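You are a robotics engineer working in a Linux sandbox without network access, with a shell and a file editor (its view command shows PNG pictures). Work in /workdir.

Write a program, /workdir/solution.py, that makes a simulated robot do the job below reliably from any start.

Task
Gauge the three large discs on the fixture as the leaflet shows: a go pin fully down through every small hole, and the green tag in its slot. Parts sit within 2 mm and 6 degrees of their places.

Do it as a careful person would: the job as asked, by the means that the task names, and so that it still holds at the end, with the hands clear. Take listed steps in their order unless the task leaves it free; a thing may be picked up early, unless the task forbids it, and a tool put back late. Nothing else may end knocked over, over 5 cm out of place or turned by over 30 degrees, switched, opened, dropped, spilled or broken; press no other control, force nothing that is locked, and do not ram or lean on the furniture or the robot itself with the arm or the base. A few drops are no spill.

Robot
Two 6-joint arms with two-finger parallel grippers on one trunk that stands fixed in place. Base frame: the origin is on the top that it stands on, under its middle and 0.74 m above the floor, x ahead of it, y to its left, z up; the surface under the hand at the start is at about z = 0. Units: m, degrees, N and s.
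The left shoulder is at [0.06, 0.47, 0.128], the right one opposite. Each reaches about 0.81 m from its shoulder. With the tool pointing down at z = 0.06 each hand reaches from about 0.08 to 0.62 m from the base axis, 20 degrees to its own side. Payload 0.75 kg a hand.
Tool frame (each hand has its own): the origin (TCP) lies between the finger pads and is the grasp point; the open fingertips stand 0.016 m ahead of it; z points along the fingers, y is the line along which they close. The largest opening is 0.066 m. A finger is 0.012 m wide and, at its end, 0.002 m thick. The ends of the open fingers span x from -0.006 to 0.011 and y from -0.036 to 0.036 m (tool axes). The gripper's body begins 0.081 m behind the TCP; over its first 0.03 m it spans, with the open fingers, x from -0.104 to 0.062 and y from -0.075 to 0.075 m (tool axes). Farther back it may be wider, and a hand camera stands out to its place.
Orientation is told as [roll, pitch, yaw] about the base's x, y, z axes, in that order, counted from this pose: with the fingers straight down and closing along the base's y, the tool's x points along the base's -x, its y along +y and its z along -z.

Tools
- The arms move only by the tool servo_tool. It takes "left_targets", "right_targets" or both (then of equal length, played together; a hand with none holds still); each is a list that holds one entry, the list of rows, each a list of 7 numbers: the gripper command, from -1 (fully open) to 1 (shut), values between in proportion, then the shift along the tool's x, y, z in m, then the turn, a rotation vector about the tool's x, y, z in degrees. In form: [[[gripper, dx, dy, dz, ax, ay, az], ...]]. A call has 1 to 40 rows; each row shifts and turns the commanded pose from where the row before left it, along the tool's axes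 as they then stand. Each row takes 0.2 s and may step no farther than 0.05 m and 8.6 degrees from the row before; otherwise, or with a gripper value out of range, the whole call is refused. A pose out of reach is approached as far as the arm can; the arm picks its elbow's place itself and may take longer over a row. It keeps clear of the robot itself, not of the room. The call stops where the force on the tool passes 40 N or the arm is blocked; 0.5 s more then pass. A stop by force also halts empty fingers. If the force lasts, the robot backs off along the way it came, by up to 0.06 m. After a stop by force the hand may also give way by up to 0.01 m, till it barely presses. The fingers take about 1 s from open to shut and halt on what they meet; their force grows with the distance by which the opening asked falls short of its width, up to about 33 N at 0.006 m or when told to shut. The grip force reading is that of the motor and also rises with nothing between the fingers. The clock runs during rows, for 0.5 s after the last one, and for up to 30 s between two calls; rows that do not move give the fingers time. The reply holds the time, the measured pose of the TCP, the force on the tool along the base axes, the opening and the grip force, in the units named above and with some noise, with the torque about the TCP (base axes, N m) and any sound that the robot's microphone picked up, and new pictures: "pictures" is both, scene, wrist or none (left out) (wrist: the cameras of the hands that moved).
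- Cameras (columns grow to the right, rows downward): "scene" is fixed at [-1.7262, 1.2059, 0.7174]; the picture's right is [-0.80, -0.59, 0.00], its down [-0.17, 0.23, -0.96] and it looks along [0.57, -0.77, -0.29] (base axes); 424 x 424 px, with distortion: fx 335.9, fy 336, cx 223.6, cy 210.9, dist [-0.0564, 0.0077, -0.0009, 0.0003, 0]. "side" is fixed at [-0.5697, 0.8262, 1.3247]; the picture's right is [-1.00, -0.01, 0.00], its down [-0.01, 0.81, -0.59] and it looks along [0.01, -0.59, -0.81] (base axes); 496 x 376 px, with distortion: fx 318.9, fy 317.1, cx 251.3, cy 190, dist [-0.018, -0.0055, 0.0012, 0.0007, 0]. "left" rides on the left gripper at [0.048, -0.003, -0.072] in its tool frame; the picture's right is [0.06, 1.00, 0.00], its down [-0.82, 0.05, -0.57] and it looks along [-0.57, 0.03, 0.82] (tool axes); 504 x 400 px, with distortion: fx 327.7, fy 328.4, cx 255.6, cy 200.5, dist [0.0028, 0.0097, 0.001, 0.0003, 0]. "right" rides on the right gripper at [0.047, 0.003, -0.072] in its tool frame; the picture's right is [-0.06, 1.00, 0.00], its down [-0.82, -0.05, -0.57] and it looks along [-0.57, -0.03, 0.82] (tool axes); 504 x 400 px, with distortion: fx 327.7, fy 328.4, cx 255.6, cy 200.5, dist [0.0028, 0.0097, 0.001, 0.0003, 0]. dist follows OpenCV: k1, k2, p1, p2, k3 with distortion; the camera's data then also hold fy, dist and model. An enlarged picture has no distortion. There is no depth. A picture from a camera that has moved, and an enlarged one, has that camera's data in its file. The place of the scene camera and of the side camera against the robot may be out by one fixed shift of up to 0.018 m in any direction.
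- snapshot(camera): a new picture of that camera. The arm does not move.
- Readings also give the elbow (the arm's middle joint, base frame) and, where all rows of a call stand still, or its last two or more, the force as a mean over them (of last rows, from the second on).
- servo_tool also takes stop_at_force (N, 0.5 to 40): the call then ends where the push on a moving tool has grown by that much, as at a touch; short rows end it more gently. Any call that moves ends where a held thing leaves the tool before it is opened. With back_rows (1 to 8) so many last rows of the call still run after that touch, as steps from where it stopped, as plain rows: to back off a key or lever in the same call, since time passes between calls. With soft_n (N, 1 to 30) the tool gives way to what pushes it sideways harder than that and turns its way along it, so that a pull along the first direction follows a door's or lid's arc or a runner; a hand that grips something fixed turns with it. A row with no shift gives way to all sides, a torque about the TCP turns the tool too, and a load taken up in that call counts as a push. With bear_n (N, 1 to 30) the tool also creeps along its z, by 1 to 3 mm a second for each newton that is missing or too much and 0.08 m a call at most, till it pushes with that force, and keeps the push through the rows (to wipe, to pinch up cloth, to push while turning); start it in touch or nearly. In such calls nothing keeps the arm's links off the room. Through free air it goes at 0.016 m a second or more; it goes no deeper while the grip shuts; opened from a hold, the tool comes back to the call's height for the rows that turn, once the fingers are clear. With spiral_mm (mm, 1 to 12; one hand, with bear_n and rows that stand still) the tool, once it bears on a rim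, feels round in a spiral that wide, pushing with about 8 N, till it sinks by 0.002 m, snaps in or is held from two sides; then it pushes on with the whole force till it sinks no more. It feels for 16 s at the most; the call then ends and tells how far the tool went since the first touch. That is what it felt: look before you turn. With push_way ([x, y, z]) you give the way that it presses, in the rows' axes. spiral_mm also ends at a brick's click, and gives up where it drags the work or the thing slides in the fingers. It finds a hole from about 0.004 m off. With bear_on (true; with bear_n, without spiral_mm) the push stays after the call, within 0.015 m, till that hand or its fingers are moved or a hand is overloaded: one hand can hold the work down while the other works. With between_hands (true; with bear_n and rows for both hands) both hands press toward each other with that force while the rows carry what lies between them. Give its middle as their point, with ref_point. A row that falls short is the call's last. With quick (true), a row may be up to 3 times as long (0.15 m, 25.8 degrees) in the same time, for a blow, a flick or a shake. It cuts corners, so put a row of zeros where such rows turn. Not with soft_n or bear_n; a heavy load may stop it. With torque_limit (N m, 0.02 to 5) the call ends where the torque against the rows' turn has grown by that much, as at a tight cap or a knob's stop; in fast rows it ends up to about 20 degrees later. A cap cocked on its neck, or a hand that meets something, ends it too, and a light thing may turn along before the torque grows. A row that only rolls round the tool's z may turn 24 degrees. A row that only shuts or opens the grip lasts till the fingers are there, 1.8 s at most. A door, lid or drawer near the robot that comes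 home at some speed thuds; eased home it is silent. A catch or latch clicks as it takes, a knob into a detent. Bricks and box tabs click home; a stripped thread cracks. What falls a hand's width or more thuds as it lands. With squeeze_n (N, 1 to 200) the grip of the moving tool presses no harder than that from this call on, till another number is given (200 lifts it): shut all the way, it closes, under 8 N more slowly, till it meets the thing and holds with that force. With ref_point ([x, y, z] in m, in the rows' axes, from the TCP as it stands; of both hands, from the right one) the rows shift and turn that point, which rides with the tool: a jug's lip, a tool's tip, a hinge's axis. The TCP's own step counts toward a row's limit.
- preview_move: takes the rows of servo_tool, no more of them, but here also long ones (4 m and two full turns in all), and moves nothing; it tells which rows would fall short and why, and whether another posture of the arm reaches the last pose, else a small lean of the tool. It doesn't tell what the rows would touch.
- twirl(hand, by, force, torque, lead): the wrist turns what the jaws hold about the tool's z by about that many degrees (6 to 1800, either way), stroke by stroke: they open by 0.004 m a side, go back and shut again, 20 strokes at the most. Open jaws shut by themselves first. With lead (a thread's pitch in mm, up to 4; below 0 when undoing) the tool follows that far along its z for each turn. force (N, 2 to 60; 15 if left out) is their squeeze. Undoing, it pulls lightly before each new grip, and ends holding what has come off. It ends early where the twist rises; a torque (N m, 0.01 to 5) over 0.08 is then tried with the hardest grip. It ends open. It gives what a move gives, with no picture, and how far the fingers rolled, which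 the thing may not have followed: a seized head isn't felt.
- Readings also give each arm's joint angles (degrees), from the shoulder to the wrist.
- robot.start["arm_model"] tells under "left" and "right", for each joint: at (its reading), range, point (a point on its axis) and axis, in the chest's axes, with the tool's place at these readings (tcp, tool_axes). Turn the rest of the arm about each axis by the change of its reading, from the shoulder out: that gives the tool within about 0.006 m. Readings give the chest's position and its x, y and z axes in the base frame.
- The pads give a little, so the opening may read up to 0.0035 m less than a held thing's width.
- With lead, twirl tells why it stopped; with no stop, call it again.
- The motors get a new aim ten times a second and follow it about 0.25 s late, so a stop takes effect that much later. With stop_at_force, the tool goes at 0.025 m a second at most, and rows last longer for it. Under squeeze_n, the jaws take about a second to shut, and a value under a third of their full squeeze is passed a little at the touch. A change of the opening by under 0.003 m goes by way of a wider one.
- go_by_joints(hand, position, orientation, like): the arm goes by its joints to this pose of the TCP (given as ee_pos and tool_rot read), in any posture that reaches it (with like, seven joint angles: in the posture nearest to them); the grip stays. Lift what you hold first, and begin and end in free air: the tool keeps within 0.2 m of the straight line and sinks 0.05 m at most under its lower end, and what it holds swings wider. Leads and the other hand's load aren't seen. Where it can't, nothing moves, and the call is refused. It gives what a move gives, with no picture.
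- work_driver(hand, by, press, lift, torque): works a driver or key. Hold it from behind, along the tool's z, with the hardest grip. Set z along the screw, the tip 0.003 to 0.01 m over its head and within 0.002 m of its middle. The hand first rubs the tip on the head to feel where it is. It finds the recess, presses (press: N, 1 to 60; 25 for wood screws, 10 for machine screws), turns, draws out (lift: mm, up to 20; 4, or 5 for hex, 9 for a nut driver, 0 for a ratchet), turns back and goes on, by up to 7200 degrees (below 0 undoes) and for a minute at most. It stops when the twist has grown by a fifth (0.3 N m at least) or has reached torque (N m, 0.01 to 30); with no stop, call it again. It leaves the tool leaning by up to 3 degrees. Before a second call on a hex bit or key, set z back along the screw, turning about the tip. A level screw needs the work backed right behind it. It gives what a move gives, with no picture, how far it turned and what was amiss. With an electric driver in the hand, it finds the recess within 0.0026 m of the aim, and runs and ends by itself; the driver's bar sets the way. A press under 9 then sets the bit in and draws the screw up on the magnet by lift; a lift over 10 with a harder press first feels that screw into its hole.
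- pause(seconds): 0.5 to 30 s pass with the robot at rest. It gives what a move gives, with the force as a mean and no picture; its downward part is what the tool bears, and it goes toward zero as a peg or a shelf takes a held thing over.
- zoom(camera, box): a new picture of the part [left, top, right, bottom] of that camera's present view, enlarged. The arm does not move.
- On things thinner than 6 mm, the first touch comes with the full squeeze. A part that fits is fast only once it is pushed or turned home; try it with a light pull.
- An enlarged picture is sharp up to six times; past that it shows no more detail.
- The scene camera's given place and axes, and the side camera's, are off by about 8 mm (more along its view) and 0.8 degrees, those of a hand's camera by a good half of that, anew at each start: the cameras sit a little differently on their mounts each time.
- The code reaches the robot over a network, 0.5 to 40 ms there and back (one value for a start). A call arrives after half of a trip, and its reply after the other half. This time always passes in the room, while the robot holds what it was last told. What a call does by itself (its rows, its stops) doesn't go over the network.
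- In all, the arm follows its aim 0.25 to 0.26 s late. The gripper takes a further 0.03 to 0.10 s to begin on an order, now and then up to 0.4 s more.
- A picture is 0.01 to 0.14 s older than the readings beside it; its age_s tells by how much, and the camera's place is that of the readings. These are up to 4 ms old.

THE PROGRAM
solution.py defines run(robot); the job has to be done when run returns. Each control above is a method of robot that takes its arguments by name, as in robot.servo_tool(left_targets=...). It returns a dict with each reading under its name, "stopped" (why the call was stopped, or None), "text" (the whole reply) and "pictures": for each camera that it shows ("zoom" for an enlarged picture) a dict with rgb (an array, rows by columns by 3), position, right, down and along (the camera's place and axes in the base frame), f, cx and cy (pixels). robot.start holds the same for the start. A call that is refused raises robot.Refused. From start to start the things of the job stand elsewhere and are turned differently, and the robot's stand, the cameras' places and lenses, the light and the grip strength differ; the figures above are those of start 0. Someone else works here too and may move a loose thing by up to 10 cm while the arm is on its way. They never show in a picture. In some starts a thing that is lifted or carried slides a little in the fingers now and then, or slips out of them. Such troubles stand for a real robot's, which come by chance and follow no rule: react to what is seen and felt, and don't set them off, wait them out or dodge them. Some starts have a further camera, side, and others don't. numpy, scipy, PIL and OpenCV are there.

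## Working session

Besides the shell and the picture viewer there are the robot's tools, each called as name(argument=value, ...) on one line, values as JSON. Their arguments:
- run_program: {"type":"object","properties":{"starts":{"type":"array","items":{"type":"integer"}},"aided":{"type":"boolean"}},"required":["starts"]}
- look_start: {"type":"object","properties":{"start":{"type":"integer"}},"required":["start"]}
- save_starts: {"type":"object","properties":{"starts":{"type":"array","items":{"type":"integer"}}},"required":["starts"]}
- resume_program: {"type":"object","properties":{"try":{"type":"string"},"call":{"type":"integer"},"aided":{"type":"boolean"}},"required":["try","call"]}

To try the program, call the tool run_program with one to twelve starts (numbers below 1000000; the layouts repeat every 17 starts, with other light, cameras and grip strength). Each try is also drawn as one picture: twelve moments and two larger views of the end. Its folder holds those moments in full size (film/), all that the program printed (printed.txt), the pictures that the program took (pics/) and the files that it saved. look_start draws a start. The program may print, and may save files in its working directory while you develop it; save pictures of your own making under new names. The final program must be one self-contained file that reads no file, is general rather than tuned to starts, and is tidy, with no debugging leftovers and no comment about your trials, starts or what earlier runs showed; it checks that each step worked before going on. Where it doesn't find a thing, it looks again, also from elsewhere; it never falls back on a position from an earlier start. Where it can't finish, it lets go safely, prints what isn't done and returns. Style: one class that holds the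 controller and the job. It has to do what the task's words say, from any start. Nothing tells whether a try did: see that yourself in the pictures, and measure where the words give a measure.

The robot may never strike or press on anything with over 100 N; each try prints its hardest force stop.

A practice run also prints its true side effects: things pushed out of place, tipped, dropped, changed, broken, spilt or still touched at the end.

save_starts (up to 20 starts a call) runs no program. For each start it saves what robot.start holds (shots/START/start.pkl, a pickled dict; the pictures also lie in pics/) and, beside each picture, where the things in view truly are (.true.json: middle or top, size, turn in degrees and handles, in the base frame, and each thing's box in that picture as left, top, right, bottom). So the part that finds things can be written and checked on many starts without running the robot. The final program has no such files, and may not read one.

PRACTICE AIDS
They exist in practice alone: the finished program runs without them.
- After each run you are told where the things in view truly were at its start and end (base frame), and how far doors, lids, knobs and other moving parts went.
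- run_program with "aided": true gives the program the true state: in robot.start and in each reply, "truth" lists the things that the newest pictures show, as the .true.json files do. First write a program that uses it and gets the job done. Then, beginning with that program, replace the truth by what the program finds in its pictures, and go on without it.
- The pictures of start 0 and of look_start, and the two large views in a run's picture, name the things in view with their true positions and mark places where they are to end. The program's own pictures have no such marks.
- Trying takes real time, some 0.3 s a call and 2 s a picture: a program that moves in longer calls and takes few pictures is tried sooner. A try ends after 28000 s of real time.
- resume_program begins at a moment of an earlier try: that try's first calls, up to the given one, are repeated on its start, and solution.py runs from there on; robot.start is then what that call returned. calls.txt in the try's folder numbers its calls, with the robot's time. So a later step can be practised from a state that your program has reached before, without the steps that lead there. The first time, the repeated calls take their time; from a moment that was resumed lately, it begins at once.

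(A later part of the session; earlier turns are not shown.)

```bash
cd /workdir && sed -n 421,900p src/b_job.py
```

```text
            if station is not self.fixture or not arm.state[station.states].any():
                arm.state[station.states] = self.arm.state[station.states]

    def measure(self, part, views):
        """Measure how a disc is turned on its station, or how deep another part sits. Tells if it is there."""
        station = inv(self.camera()) @ self.place_of(part.home)
        solids, fits = self.scene(part.home, station, part)[1], []
        for change in DISC_TURNS if part.kind == "disc" else HEIGHTS:
            guess = part.pose @ change
            edges, own = PART_SHAPES[part.kind](inv(station @ guess)[:3, 3])
            fits.append(fit_shape(views, (edges, own + [solid @ guess for solid in solids]), station @ guess,
                                  [0.4, 0.4, 1, 1, 1, 6 if part.kind == "disc" else 1], reaches=(5, 3, 2)))
        fit = max(fits, key=lambda fit: fit.share + 0.08 * (fit is fits[0]))
        if fit.share > 0.55:
            part.pose, part.turn_known = inv(station) @ fit.pose, True
        return fit.share > 0.55

    def fit_slip(self, views, turn, slide, aside):
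        """The cost and the fit of the held part, supposing that it has pivoted and slid by about that much."""
        arm, part, play = self.arm, self.arm.held, self.arm.held.style.play
        pinch = pose(PINCH, (0, bearing(arm.gripped[[2, 0], 2]), 0))
        pivot = inv(arm.gripped) @ pinch @ pose((aside, 0, slide))
        at = expected = inv(arm.mount) @ pinch @ pose(turn=(0, turn, 0)) @ inv(pivot)
        doubt = [2 if aside else 0.5 + abs(turn) / 40, play / 3, 3 if slide or aside else 0.5,
                 play, 4 if part.stalls or slide or aside else 1.5, play]
        for used, reaches in ((views[:1], (8, 4)), (views, (4, 2))):
            fit = fit_shape(used, self.part_shape(part, at), at, doubt, pivot, reaches, expected)
            at = fit.pose
        return -merit(fit) + abs(turn) / 3 + 8 * bool(turn) + 8 * bool(slide) + 35 * bool(aside), fit

    def fit_held(self, views):
        """Measure how the held part sits in the fingers. The worse it fits as it was gripped, the more is tried."""
        arm, part, fits = self.arm, self.arm.held, []
        for slips, surprise, misses in ((SLIPS[:1], 3, 0.1), (SLIPS[1:], 10, 0.25), (SIDE_SLIPS, 0, 0)):
            fits += [self.fit_slip(views, *slip) for slip in slips]
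            fit = cheapest(fits)[1]
            if fit.surprise < surprise and fit.misses <= misses * fit.count:
                break
        if fit.share < 0.58:
            return False
        part.pose = arm.mount @ fit.pose
        if fit is not fits[0][1]:
            arm.gripped = part.pose
        return True

    # ------------------------------------------------------------ finding a lost part

    def blank_others(self, part, views):
        """Get the bearings and mask the known parts; of a disc only the bore, as another may lean on it."""
        for station in self.stations:
            self.track(station, views)
        for view in views:
            for other in self.parts:
                if other is not part and self.is_placed(other):
                    body = BODIES[other.kind] * ((0.35, 0.35, 1) if other.kind == "disc" else 1)
                    cover(view, silhouette(view, carry(inv(self.camera()) @ self.pose_of(other), body)))
            view.patches = green_patches(view)

    def fit_stray(self, part, views, guesses, reach):
        """The score and the pose of the best fit of a stray part within reach of these guesses."""
        camera, body, middle, rough = self.camera(), BODIES[part.kind], MIDDLES[part.kind][:3, 3], []
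        for at in inv(camera) @ guesses:
            shape = self.part_shape(part, at)
            at = slide_onto(views[0], shape, at, int(reach * views[0].focal[0] / norm(at[:3, 3])))
            rough.append((judge(views[0], part.kind, shape, at), at))
        solids, tried, fits = self.obstacles(part), [], []
        for _, at in sorted(rough, key=lambda found: -found[0])[:300]:
            if len(tried) < 30 and all(norm(twist(inv(at) @ other)) > 6 for other in tried):
                tried.append(at)
                score, at = fit_loose(views, part.kind, self.part_shape(part, at), at)
                sunk = -gaps(carry(camera @ at, np.vstack([middle, 0.6 * body + 0.4 * middle])), solids).min()
                afloat = gaps(carry(camera @ at, body), solids).min()
                fits.append((score - 0.04 * max(sunk - 3, afloat - 8, 0), camera @ at))
        return max(fits, key=lambda fit: fit[0], default=(0.0, None))

    def spot(self, part, views, around, radius):
        """Look round a point for a part, wherever its colour shows and in any way that it may lie."""
        self.blank_others(part, views)
        ticks = np.arange(-radius, radius + 1, 8 if part.kind == "pin" else 16)
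        ground, guesses = np.array([(around[0] + x, around[1] + y, 0) for x in ticks for y in ticks]), []
        for station in self.stations:
            *halves, top = PLATES[station.name]
            ground[np.all(np.abs(carry(inv(self.place_of(station)), ground)[:, :2]) < halves, 1), 2] = top
        for rest in RESTS[part.kind] @ inv(MIDDLES[part.kind]):
            seeds = ground - (0, 0, min(carry(rest, BODIES[part.kind])[:, 2].min(), rest[2, 3]))
            seen = colours(views[0], project(views[0], carry(inv(self.camera()), seeds)))
            likely = seen.free & ~seen.bench if part.kind == "disc" else seen.green
            guesses += [pose(seed) @ rest for seed in seeds[likely]]
        return self.fit_stray(part, views, np.reshape(guesses, (-1, 4, 4)), 10)

    def search(self, part):
        """Look for a lost part on the way that it went since the last picture, then farther and farther off."""
        start, end = self.arm.looked_from[:2], part.pose[:2, 3]
        elsewhere = [np.array([x, y]) for x in (70, 190, 310) for y in range(-390, 391, 130)]
        for xy in [0.7 * start + 0.3 * end, end] + sorted(elsewhere, key=lambda xy: norm(2 * xy - start - end)):
            if norm(xy - self.arm.shoulder[:2]) > 620:
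                self.change_to(min(self.free_arms(), key=lambda arm: norm(xy - arm.shoulder[:2])))
            self.arm.opening, part.turn_known = OPEN, part.kind != "disc"
            score, at = self.spot(part, self.survey(np.r_[xy, 15.0], 290), xy, 192)
            if score > 0.4:
                middle = (at @ MIDDLES[part.kind])[:3, 3]
                self.travel(self.viewpoint(middle, 220))
                score, at = self.spot(part, self.views(middle, 55), middle, 16)
                if score > 0.48:
                    return self.adopt(part, at)
        raise RuntimeError(f"{part.name} was lost and not found again")

    def adopt(self, part, at):
        """Note where a lost part lies and which arm is to take it. One among the racked pins waits till last."""
        part.home = min(self.stations, key=lambda station: gaps(
            carry(inv(self.place_of(station)) @ at, BODIES[part.kind]), station_shape(station.name)[1]).min())
        part.pose, part.astray, part.turn_known = inv(self.place_of(part.home)) @ at, True, True
        if part.kind == "tag":
            part.style = STYLES["fallen tag" if abs(at[2, 0]) > 0.5 else "tag"]
        looking, options = self.arm, []
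        for self.arm in self.free_arms():
            options.append((self.plan_grip(part)[0], self.arm))
        self.arm, part.arm = looking, cheapest(options)[1]
        racked = [pin for pin in self.every("pin") if pin.home is self.rack and not pin.astray]
        if part.kind == "pin" and part.home is self.rack and racked:
            last = racked[-1]
            part.pose, part.arm, last.pose, last.arm = last.pose, last.arm, part.pose, part.arm
            part.astray, last.astray = False, True

    # ------------------------------------------------------------ handling the parts

    def best_turn(self, part, in_hand, solids):
        """The cost and the pose of a part's seat, turned as suits the arm when the part is held so."""
        options, fixture, opening = [], self.place_of(self.fixture), part.style.release
        lean = bearing(-in_hand[[2, 0], 2])
        blind = max(-25 - lean, lean - 55, 0)
        for turn in range(0, 360, part.style.period):
            seat = part.seat @ pose(turn=(0, 0, turn))
            tool = fixture @ seat @ inv(in_hand)
            liked = (bearing(tool[:3, 3] - self.arm.shoulder) - SIDE[self.arm.name] * 90) / 2
            askew = wrap(bearing(tool[:, 1]) - 90 - liked)
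            if abs(askew) <= 100 and blind < 8:
                options.append((self.strain(tool, opening) + self.strain(raised(tool, 60)) + (askew / 80) ** 2 + blind
                                + crowding(carry(tool, hand_points(opening)), solids) + self.intrusion(tool), seat))
        return cheapest(options)

    def grip_choices(self, part):
        """Poses of the tool in the part's frame, each with its lean and how far it is from the best point to pinch."""
        style, source = part.style, self.pose_of(part)
        leans = range(-180, 180, 5) if part.astray else range(-20, 50, 5)
        for lean, heading, back in product(leans, style.headings, style.backs[:1] if part.astray else style.backs):
            grip = hand_pose((*(-back * towards(heading)), style.height), heading, lean)
            tool = source @ grip
            eye = (grip @ self.arm.mount)[:3, 3]
            blind = part.astray and part.kind == "disc" and np.sign(source[2, 2]) * eye[2] < 0.5 * norm(eye)
            if tilt(tool) > 122 and not blind:
                yield grip, lean, abs(back - style.backs[0])
                too_deep = (source @ MIDDLES[part.kind])[2, 3] - style.under - carry(tool, FINGERTIPS)[:, 2].min()
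                if part.astray and too_deep > 0:
                    yield inv(source) @ raised(tool, too_deep), lean, too_deep

    def plan_grip(self, part):
        """The cost and the grip that best suits both pick and seat, or else serves to lay the part down anew."""
        style, source, solids, options, seating = part.style, self.pose_of(part), self.obstacles(part), [], {}
        for grip, lean, off in self.grip_choices(part):
            tool = source @ grip
            askew = wrap(bearing(tool[:, 1]) - 90 - bearing(tool[:3, 3] - self.arm.shoulder))
            if abs(askew) > 100 and not part.astray:
                continue
            alike = lean if part.kind == "pin" else len(options)
            if alike not in seating:
                cost = self.best_turn(part, inv(grip), solids)[0]
                seating[alike] = cost + ((lean - style.lean) / 30) ** 2 if cost < AWKWARD else AWKWARD + abs(lean) / 30
            cost = (2 * self.strain(tool, style.opening) + crowding(carry(tool, hand_points(style.opening)), solids)
                    + seating[alike] + (askew / 130) ** 2 + off / (10 if part.astray else 4))
            if self.failed_grips:
                cost += 2 * np.exp(-norm(self.joints_for(tool) - self.failed_grips, axis=1) / 40).sum()
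            if part.astray:
                cost += self.intrusion(tool) + 4 * crowding(carry(tool, GRIPPER_BODY), solids)
            options.append((cost, grip))
        return cheapest(options)

    def grips(self, style):
        return max(style.width - 3.6, 0.3 * style.width) < self.width() < style.width + 2

    def holds(self):
        """Tell by the opening whether the part is still in the fingers; if not, note it as lost."""
        part = self.arm.held
        if part and not self.grips(part.style):
            self.lose(part)
        return self.arm.held is not None

    def lose(self, part):
        part.pose, part.home, part.arm, self.arm.held = self.pose_of(part), None, self.arm, None

    def verify(self, part):
        """Measure a part on its station, from here or else from farther off; if it isn't there, note it as lost."""
        for distance in (0, 190, 260):
            target = self.pose_of(part)[:3, 3]
            if distance:
                self.travel(self.viewpoint(target, distance))
            views = self.views(target if distance or part.kind == "disc" else None)
            if self.track(part.home, views) and self.measure(part, views):
                return
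        self.lose(part)

    def follow(self, part):
        """Measure anew where a stray part lies. Tells whether it still lies much as before."""
        before = self.pose_of(part)
        views = self.views((before @ MIDDLES[part.kind])[:3, 3], 55)
        self.blank_others(part, views)
        score, at = self.fit_stray(part, views, [before], 12)
        if score < 0.42 or tilt(inv(before) @ at) > 30:
            return False
        part.pose = inv(self.place_of(part.home)) @ at
        return True

    def sight(self, part):
        """Look at a part that is to be picked. Tells whether all is as expected."""
        if part.astray:
            return self.follow(part)
        views = self.views()
        if not self.track(part.home, views):
            self.find(part.home)
            return False
        if not part.turn_known:
            if not self.measure(part, views):
                self.verify(part)
            return False
        return True

    def pick(self, part):
        """Make one try at gripping a part and lifting it."""
        arm, style, grip = self.arm, part.style, self.plan_grip(part)[1]
        if grip is None:
            raise RuntimeError(f"{part.name} lies where it can't be gripped")

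        def goal(height=0.0):
            return raised(self.pose_of(part) @ grip, height)

        if part.turn_known:
            self.failed_grips.append(self.joints_for(goal()))
        arm.opening = OPEN
        if not (self.travel(self.stand_off(goal(30), self.pose_of(part)[:3, 3], 35)) and self.sight(part)):
            return
        arm.opening = style.opening
        if not (self.move(goal(65), goal(style.clear)) and self.settle(goal(style.clear), (2.5, 4, 1.5))
                and self.sight(part) and self.settle(goal(style.clear), (2.5, 4, 1.5))):
            return
        # Round a stray part the fingertips go on, more slowly, till they feel the ground.
        depth, stride, short = (-2.0, 4.5, 7) if part.astray else (0.0, 8.0, 3)
        if self.ease(carry(goal(depth), PINCH), stride=stride) < short:
            self.set_fingers(0)
            if self.grips(style):
                if part.astray:
                    self.follow(part)
                else:
                    self.track(part.home, self.views())
                # The pads centre the part and square it up; only its place between them is free.
                off = twist(pose(-PINCH) @ inv(self.tool()) @ goal() @ pose(PINCH))
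                part.pose = arm.gripped = pose(PINCH + off[:3] * (1, 0, 1), (0, off[4], 0)) @ inv(grip @ pose(PINCH))
                part.home, part.astray, part.puts, part.stalls = arm, False, 0, []
                arm.held, self.failed_grips = part, []
                self.rise(13)
                return
            self.set_fingers(style.opening)
        self.rise(style.clear)
        if not part.astray:
            self.verify(part)

    def lay_down(self, part):
        """Let go of the held part on a bare spot of the bench, turned so that a better grip is to be had."""
        solids, hand, options = self.obstacles(part), hand_points(part.style.release), []
        corners = carry(part.pose, np.vstack([BODIES[part.kind], (0, 0, 0)]))
        shoulder = self.arms[part.kind != "disc"].shoulder
        room = 10 * cv2.distanceTransform(np.pad(self.bare, 1), cv2.DIST_L2, 5)[1:-1, 1:-1]
        unfit = (np.exp((55 - room) / 10) + ((norm(BENCH_GRID - shoulder, axis=2) - 340) / 120) ** 2
                 + np.exp((norm(BENCH_GRID - self.arm.shoulder, axis=2) - 600) / 25)
                 + np.exp((150 - BENCH_GRID[..., 0]) / 30))
        for cost, spot in sorted(zip(unfit.ravel(), BENCH_GRID.reshape(-1, 3).tolist()))[:60:10]:
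            axis = (0, 0, 1) if part.kind == "disc" else (*towards(bearing(spot - shoulder)), 0)
            for heading in range(0, 360, 15):
                for lean in range(-60, 80, 5):
                    tool = hand_pose(spot, heading, lean)
                    tool = raised(tool, -min(carry(tool, corners)[:, 2].min(), carry(tool, hand)[:, 2].min(),
                                             carry(tool, GRIPPER_BODY)[:, 2].min() - 8))
                    fall, facing = carry(tool, corners)[:, 2].min(), (tool @ part.pose)[:3, 2] @ axis
                    # A disc only has to be well past its edge to tip face up.
                    gain = 2 * facing + 12 * np.clip(facing, 0, 0.33) * (part.kind == "disc")
                    options.append((cost + 2 * self.strain(tool) + self.intrusion(tool) + fall / 10 - gain
                                    + crowding(carry(tool, hand), solids[1:]), tool))
        tool = cheapest(options)[1]
        if self.travel(raised(tool, 20)) and self.settle(raised(tool, 20), (6, 5, 2)):
            self.ease(carry(tool, PINCH), stride=5.0, push=8.0)
            self.set_fingers(OPEN)
            self.lose(part)
            self.arm.looked_from = part.pose[:3, 3]
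            self.rise(30)

    def hover(self, seat):
        """Look at the held part and its seat, and bring the one just over the other."""
        part = self.arm.held
        views = self.views(self.pose_of(part)[:3, 3])
        if not self.fit_held(views):
            return False
        if not self.track(self.fixture, views):
            self.find(self.fixture)
            return False
        # A disc's first pin may have turned it by missing its hole.
        before = self.parts[part.number - 1]
        if before.kind == "disc" and part.stalls and self.measure(before, views) and not self.is_seated(before):
            return False
        goal = raised(self.place_of(self.fixture) @ seat @ inv(part.pose), part.style.depth + 4.5)
        height = self.tool()[2, 3] - goal[2, 3]
        if height > 10 and not self.move(raised(goal, height), raised(goal, 10), goal):
            return False
        return self.settle(goal, (1.5, 2, 1) if height > 10 else (0.6, 1.5, 0.8), part.pose[:3, 3])

    def insert(self, part, seat):
        """Bring the held part into its seat. Tells whether it went all the way down."""
        arm, style = self.arm, part.style
        aside = pose((*(min(0.12 * len(part.stalls), 0.7) * towards(137 * len(part.stalls))), 0)) @ seat
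        mouth = raised(self.place_of(self.fixture) @ seat, style.depth)
        if (self.travel(self.stand_off(mouth @ inv(part.pose), mouth[:3, 3], 42))
                and self.hover(aside) and self.hover(aside)):
            self.ease(carry(self.place_of(self.fixture), aside[:3, 3]), part.pose[:3, 3], 3.0, style.push)
        height = self.pose_of(part)[2, 3] - mouth[2, 3]
        if height < 2.5 - style.depth:
            return True
        if self.bearing_force() > 7:
            if part.stalls and abs(height - part.stalls[-1]) < 1.2 and 1.5 < abs(height) < 12:
                # Twice stopped at the same wrong height: it sits that much higher or lower in the fingers.
                part.pose = arm.gripped = part.pose @ pose((0, 0, -height))
            part.stalls.append(height)
        self.rise(max(-height, 0) + 6)
        return False

    def put(self, part):
        """Make one try at seating the held part. Where this grip won't do, lay the part down for another."""
        style, (cost, seat) = part.style, self.best_turn(part, part.pose, self.obstacles(part))
        part.puts += 1
        if cost > 1.5 * AWKWARD or part.puts > MOST_PUTS:
            return self.lay_down(part)
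        if not self.insert(part, seat):
            return
        target = carry(self.place_of(self.fixture), seat[:3, 3])
        self.set_fingers(style.release)
        part.home, part.pose, self.arm.held = self.fixture, seat, None
        self.rise(style.clear - 6)
        self.arm.opening = OPEN
        aside = self.tool() @ pose((0, 40 if part.kind == "tag" else 0, 0))
        self.move(raised(self.tool(), 10), raised(self.tool(), 25), self.stand_off(aside, target, 25))
        self.verify(part)

    def is_seated(self, part):
        if part.home is not self.fixture:
            return False
        off = inv(part.seat) @ part.pose
        turned = part.kind != "pin" and abs(wrap(bearing(off[:, 0]), part.style.period)) > 2.5
        return norm(off[:3, 3]) < 2 and tilt(off) < 5 and not turned

    # ------------------------------------------------------------ the whole job

    def get_ready(self):
        """Calibrate both hand cameras, find the stations, and settle in which order the rack is emptied."""
        left, right = self.arms
        for arm in self.arms:
            self.change_to(arm)
            self.calibrate()
        for arm, station in ((right, self.fixture), (right, self.rack), (left, self.fixture), (left, self.stand)):
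            self.change_to(arm)
            self.find(station)
        rack = self.place_of(self.rack)
        holes = sorted(RACK_HOLES, key=lambda xy: norm(carry(rack, (*xy, 0)) - right.shoulder))
        for pin, xy in zip(self.every("pin"), holes):
            pin.pose = upright(xy, RACK_FLOOR)

    def advance(self, part):
        """Take the next step with a part: search for it, pick it or put it."""
        self.change_to(part.arm)
        if part.home is None:
            self.search(part)
        elif part.home is not part.arm:
            self.pick(part)
            if part.astray:
                self.lose(part)
        elif self.holds():
            self.put(part)
        self.holds()

    def stand_clear(self):
        """Lay down what is still held, and take both hands away."""
        for arm in self.arms:
            self.change_to(arm)
            for _ in range(3):
                if self.holds():
                    self.lay_down(arm.held)
        self.park()

    def unseated(self):
        return [part for part in self.parts if not self.is_seated(part)]

    def work(self):
        try:
            self.get_ready()
            while self.unseated():
                part = self.unseated()[0]
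                if part.tries == MOST_TRIES:
                    raise RuntimeError(f"{part.name} could not be seated")
                part.tries += 1
                self.advance(part)
            print("Done: three discs, nine pins and the tag are seated.")
        except (RuntimeError, ValueError, cv2.error, self.robot.Refused) as trouble:
            print(f"Stopped: {trouble}. Not done: {', '.join(part.name for part in self.unseated())}.")
        finally:
            self.stand_clear()


def run(robot):
    GaugeJob(robot).work()
```

View /workdir/runs/032_start314/film.png

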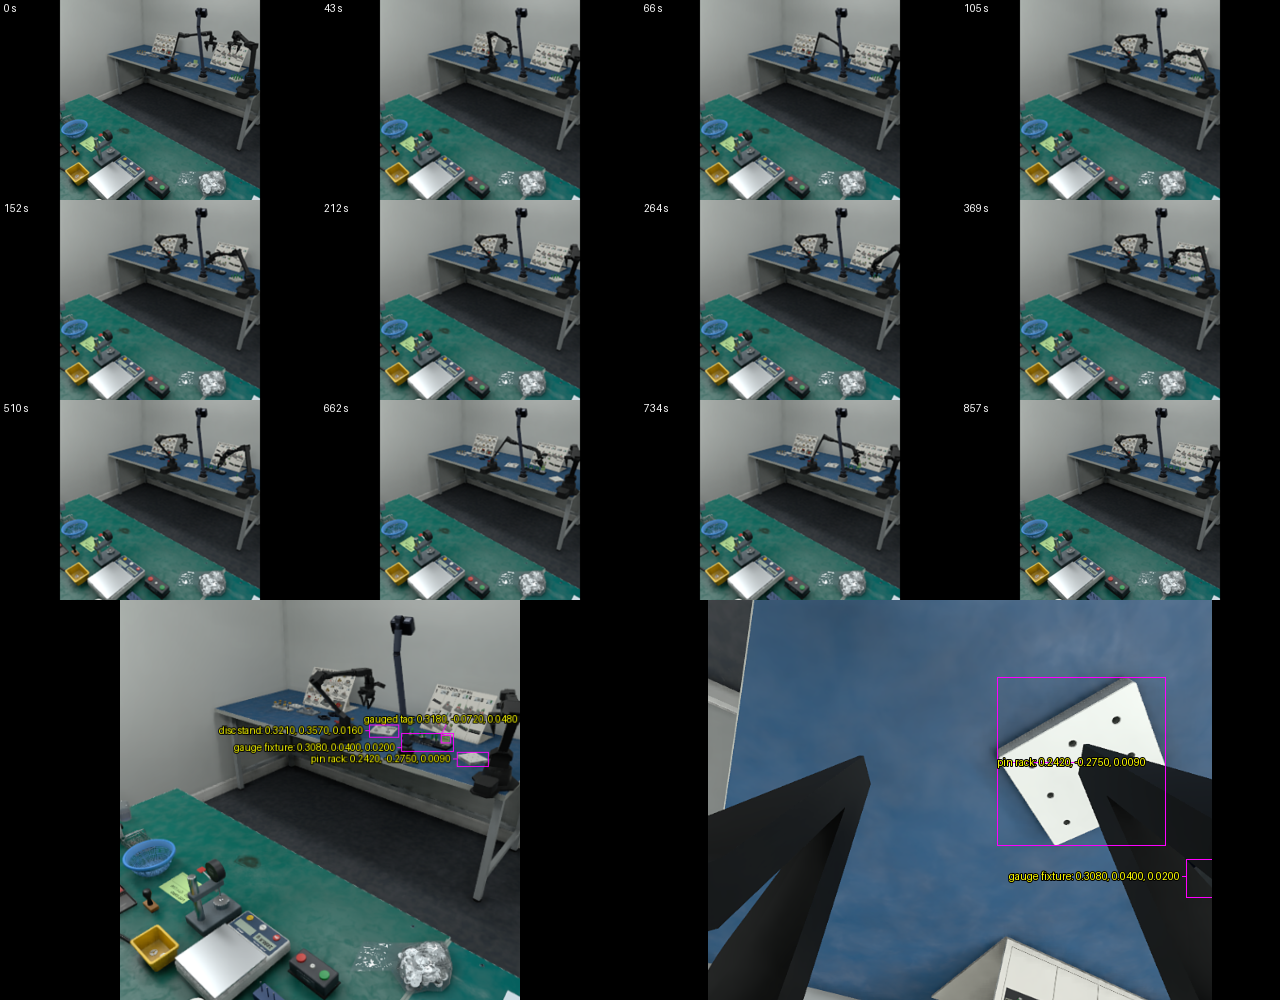

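View /workdir/runs/032_start315/film.png

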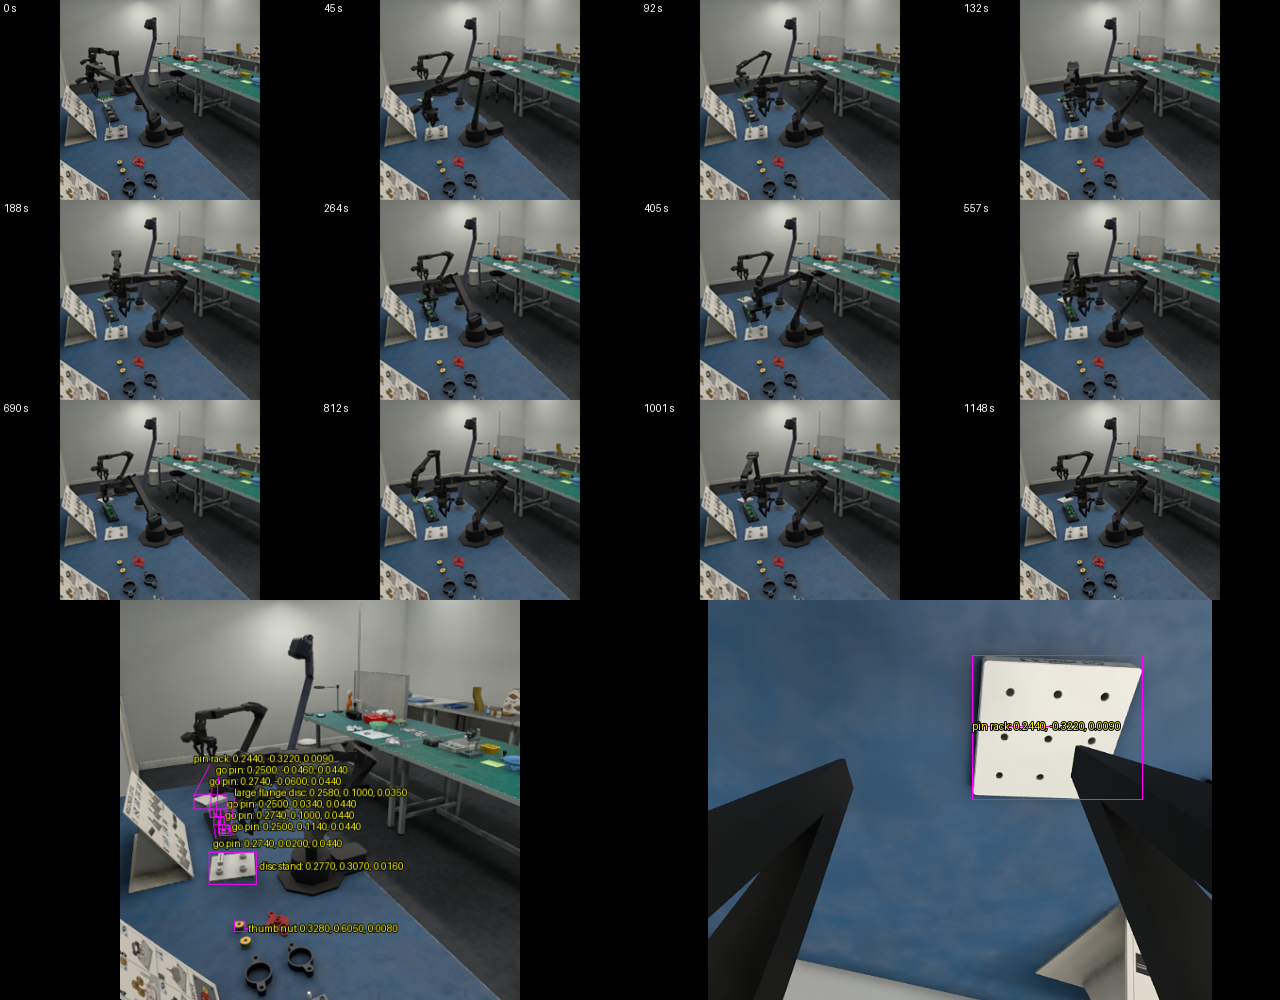

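```bash
cd /workdir && ls runs/032_start314/pics | tail -60 | grep png | tr '\n' ' '; echo; tail -150 runs/032_start314/calls.txt | cut -c1-160 | head -30; wc -l runs/032_start*/calls.txt; ls my | head -80
```

```text
623_left.png 624_zoom.png 627_left.png 628_zoom.png 639_left.png 640_zoom.png 643_left.png 644_zoom.png 651_left.png 652_zoom.png 655_left.png 656_zoom.png 678_left.png 680_left.png 681_zoom.png 684_right.png 685_zoom.png 688_right.png 689_zoom.png 700_right.png 701_zoom.png 706_right.png 707_zoom.png 711_right.png 712_zoom.png 720_right.png 721_zoom.png 724_right.png 725_zoom.png 738_right.png 
539 661.9 s servo_tool
540 664.1 s servo_tool
541 664.1 s snapshot
542 664.1 s zoom
543 666.8 s servo_tool
544 668.7 s servo_tool
545 668.8 s snapshot
546 668.8 s zoom
547 671.1 s servo_tool
548 673.1 s servo_tool
549 675.0 s servo_tool
550 677.0 s servo_tool
551 677.7 s servo_tool
552 678.4 s servo_tool
553 679.2 s servo_tool
554 681.3 s servo_tool
555 683.5 s servo_tool
556 683.5 s snapshot
557 683.5 s zoom
558 686.1 s servo_tool
559 688.1 s servo_tool
560 688.1 s snapshot
561 688.1 s zoom
562 690.5 s servo_tool
563 692.4 s servo_tool
564 694.4 s servo_tool
565 695.1 s servo_tool
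566 695.8 s servo_tool
567 696.6 s servo_tool
568 697.3 s servo_tool
   532 runs/032_start1015/calls.txt
   505 runs/032_start1016/calls.txt
   560 runs/032_start1017/calls.txt
   507 runs/032_start1018/calls.txt
   527 runs/032_start1019/calls.txt
   513 runs/032_start1020/calls.txt
   488 runs/032_start1021/calls.txt
   487 runs/032_start312/calls.txt
   531 runs/032_start313/calls.txt
   688 runs/032_start314/calls.txt
   933 runs/032_start315/calls.txt
   516 runs/032_start316/calls.txt
  6787 total
a.png
all_left.png
all_right.png
all_scene.png
all_side.png
b.png
b1.png
b2.png
base.png
col.pkl
f0.txt
f1.txt
kin.pkl
lay.pkl
layouts.pkl
prev2.npy
rim.png
```

```bash
cd /workdir && cat mont.py; ls runs/032_start314/pics | grep png | tail -75 | tr '\n' ' '; echo; ls runs/032_start315/pics | grep png | tail -140 | tr '\n' ' '
```

```text
import sys, cv2, numpy as np, os
def mont(ims, cols=3, size=(504,400), names=None):
    out=[]
    for i,im in enumerate(ims):
        s=min(size[0]/im.shape[1], size[1]/im.shape[0])
        if abs(s-1)>0.02: im=cv2.resize(im,None,fx=s,fy=s,interpolation=cv2.INTER_AREA if s<1 else cv2.INTER_CUBIC)
        c=np.zeros((size[1],size[0],3),np.uint8); im=im[:size[1],:size[0]]; c[:im.shape[0],:im.shape[1]]=im
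        if names: cv2.putText(c,names[i],(4,16),0,0.55,(0,255,255),1,cv2.LINE_AA)
        out.append(c)
    while len(out)%cols: out.append(np.zeros_like(out[0]))
    return np.vstack([np.hstack(out[i:i+cols]) for i in range(0,len(out),cols)])
if __name__=='__main__':
    fs=sys.argv[3:]
    cv2.imwrite(sys.argv[1], mont([cv2.imread(f) for f in fs], int(sys.argv[2]), names=[os.path.basename(f) for f in fs]))
434_right.png 438_right.png 439_zoom.png 442_right.png 443_zoom.png 459_right.png 461_right.png 463_right.png 469_right.png 473_right.png 474_zoom.png 478_right.png 479_zoom.png 494_right.png 497_left.png 499_left.png 507_left.png 511_left.png 512_zoom.png 514_left.png 515_zoom.png 529_left.png 530_zoom.png 533_left.png 534_zoom.png 541_left.png 542_zoom.png 546_left.png 547_zoom.png 561_left.png 562_zoom.png 565_left.png 566_zoom.png 576_left.png 577_zoom.png 580_left.png 581_zoom.png 590_left.png 591_zoom.png 594_left.png 595_zoom.png 605_left.png 606_zoom.png 609_left.png 610_zoom.png 623_left.png 624_zoom.png 627_left.png 628_zoom.png 639_left.png 640_zoom.png 643_left.png 644_zoom.png 651_left.png 652_zoom.png 655_left.png 656_zoom.png 678_left.png 680_left.png 681_zoom.png 684_right.png 685_zoom.png 688_right.png 689_zoom.png 700_right.png 701_zoom.png 706_right.png 707_zoom.png 711_right.png 712_zoom.png 720_right.png 721_zoom.png 724_right.png 725_zoom.png 738_right.png 
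451_zoom.png 466_right.png 468_right.png 470_right.png 477_right.png 481_right.png 482_zoom.png 484_right.png 485_zoom.png 505_right.png 508_left.png 510_left.png 517_left.png 521_left.png 522_zoom.png 527_left.png 528_zoom.png 540_left.png 541_zoom.png 544_left.png 545_zoom.png 558_left.png 559_zoom.png 562_left.png 563_zoom.png 570_left.png 571_zoom.png 573_left.png 574_zoom.png 584_left.png 585_zoom.png 588_left.png 589_zoom.png 600_left.png 601_zoom.png 604_left.png 605_zoom.png 612_left.png 613_zoom.png 616_left.png 617_zoom.png 632_left.png 633_zoom.png 637_left.png 638_zoom.png 649_left.png 650_zoom.png 653_left.png 654_zoom.png 660_left.png 661_zoom.png 665_left.png 666_zoom.png 687_left.png 689_left.png 690_zoom.png 693_right.png 694_zoom.png 697_right.png 698_zoom.png 710_right.png 711_zoom.png 727_right.png 729_right.png 730_zoom.png 732_right.png 733_zoom.png 737_right.png 738_zoom.png 750_right.png 751_zoom.png 756_right.png 757_zoom.png 761_right.png 762_zoom.png 777_right.png 779_right.png 781_right.png 787_right.png 792_right.png 793_zoom.png 795_right.png 796_zoom.png 804_right.png 805_zoom.png 807_right.png 808_zoom.png 817_right.png 818_zoom.png 821_right.png 822_zoom.png 828_right.png 829_zoom.png 832_right.png 833_zoom.png 840_right.png 841_zoom.png 844_right.png 845_zoom.png 854_right.png 855_zoom.png 857_right.png 858_zoom.png 866_right.png 867_zoom.png 870_right.png 871_zoom.png 879_right.png 880_zoom.png 883_right.png 884_zoom.png 893_right.png 894_zoom.png 896_right.png 897_zoom.png 904_right.png 905_zoom.png 907_right.png 908_zoom.png 926_right.png 929_right.png 930_zoom.png 932_right.png 933_zoom.png 937_right.png 938_zoom.png 940_right.png 942_right.png 943_zoom.png 945_right.png 946_zoom.png 948_right.png 949_zoom.png 960_right.png 961_zoom.png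 966_right.png 967_zoom.png 972_right.png 973_zoom.png 989_right.png 
```

```bash
cd /workdir && P=runs/032_start314/pics; python mont.py my/a.png 3 $P/507_left.png $P/514_left.png $P/515_zoom.png $P/533_left.png $P/534_zoom.png $P/581_zoom.png $P/655_left.png $P/656_zoom.png $P/738_right.png; P=runs/032_start315/pics; python mont.py my/b.png 3 $P/517_left.png $P/527_left.png $P/528_zoom.png $P/545_zoom.png $P/666_zoom.png $P/761_right.png $P/777_right.png $P/833_zoom.png $P/989_right.png
```

```text
(no output)
```

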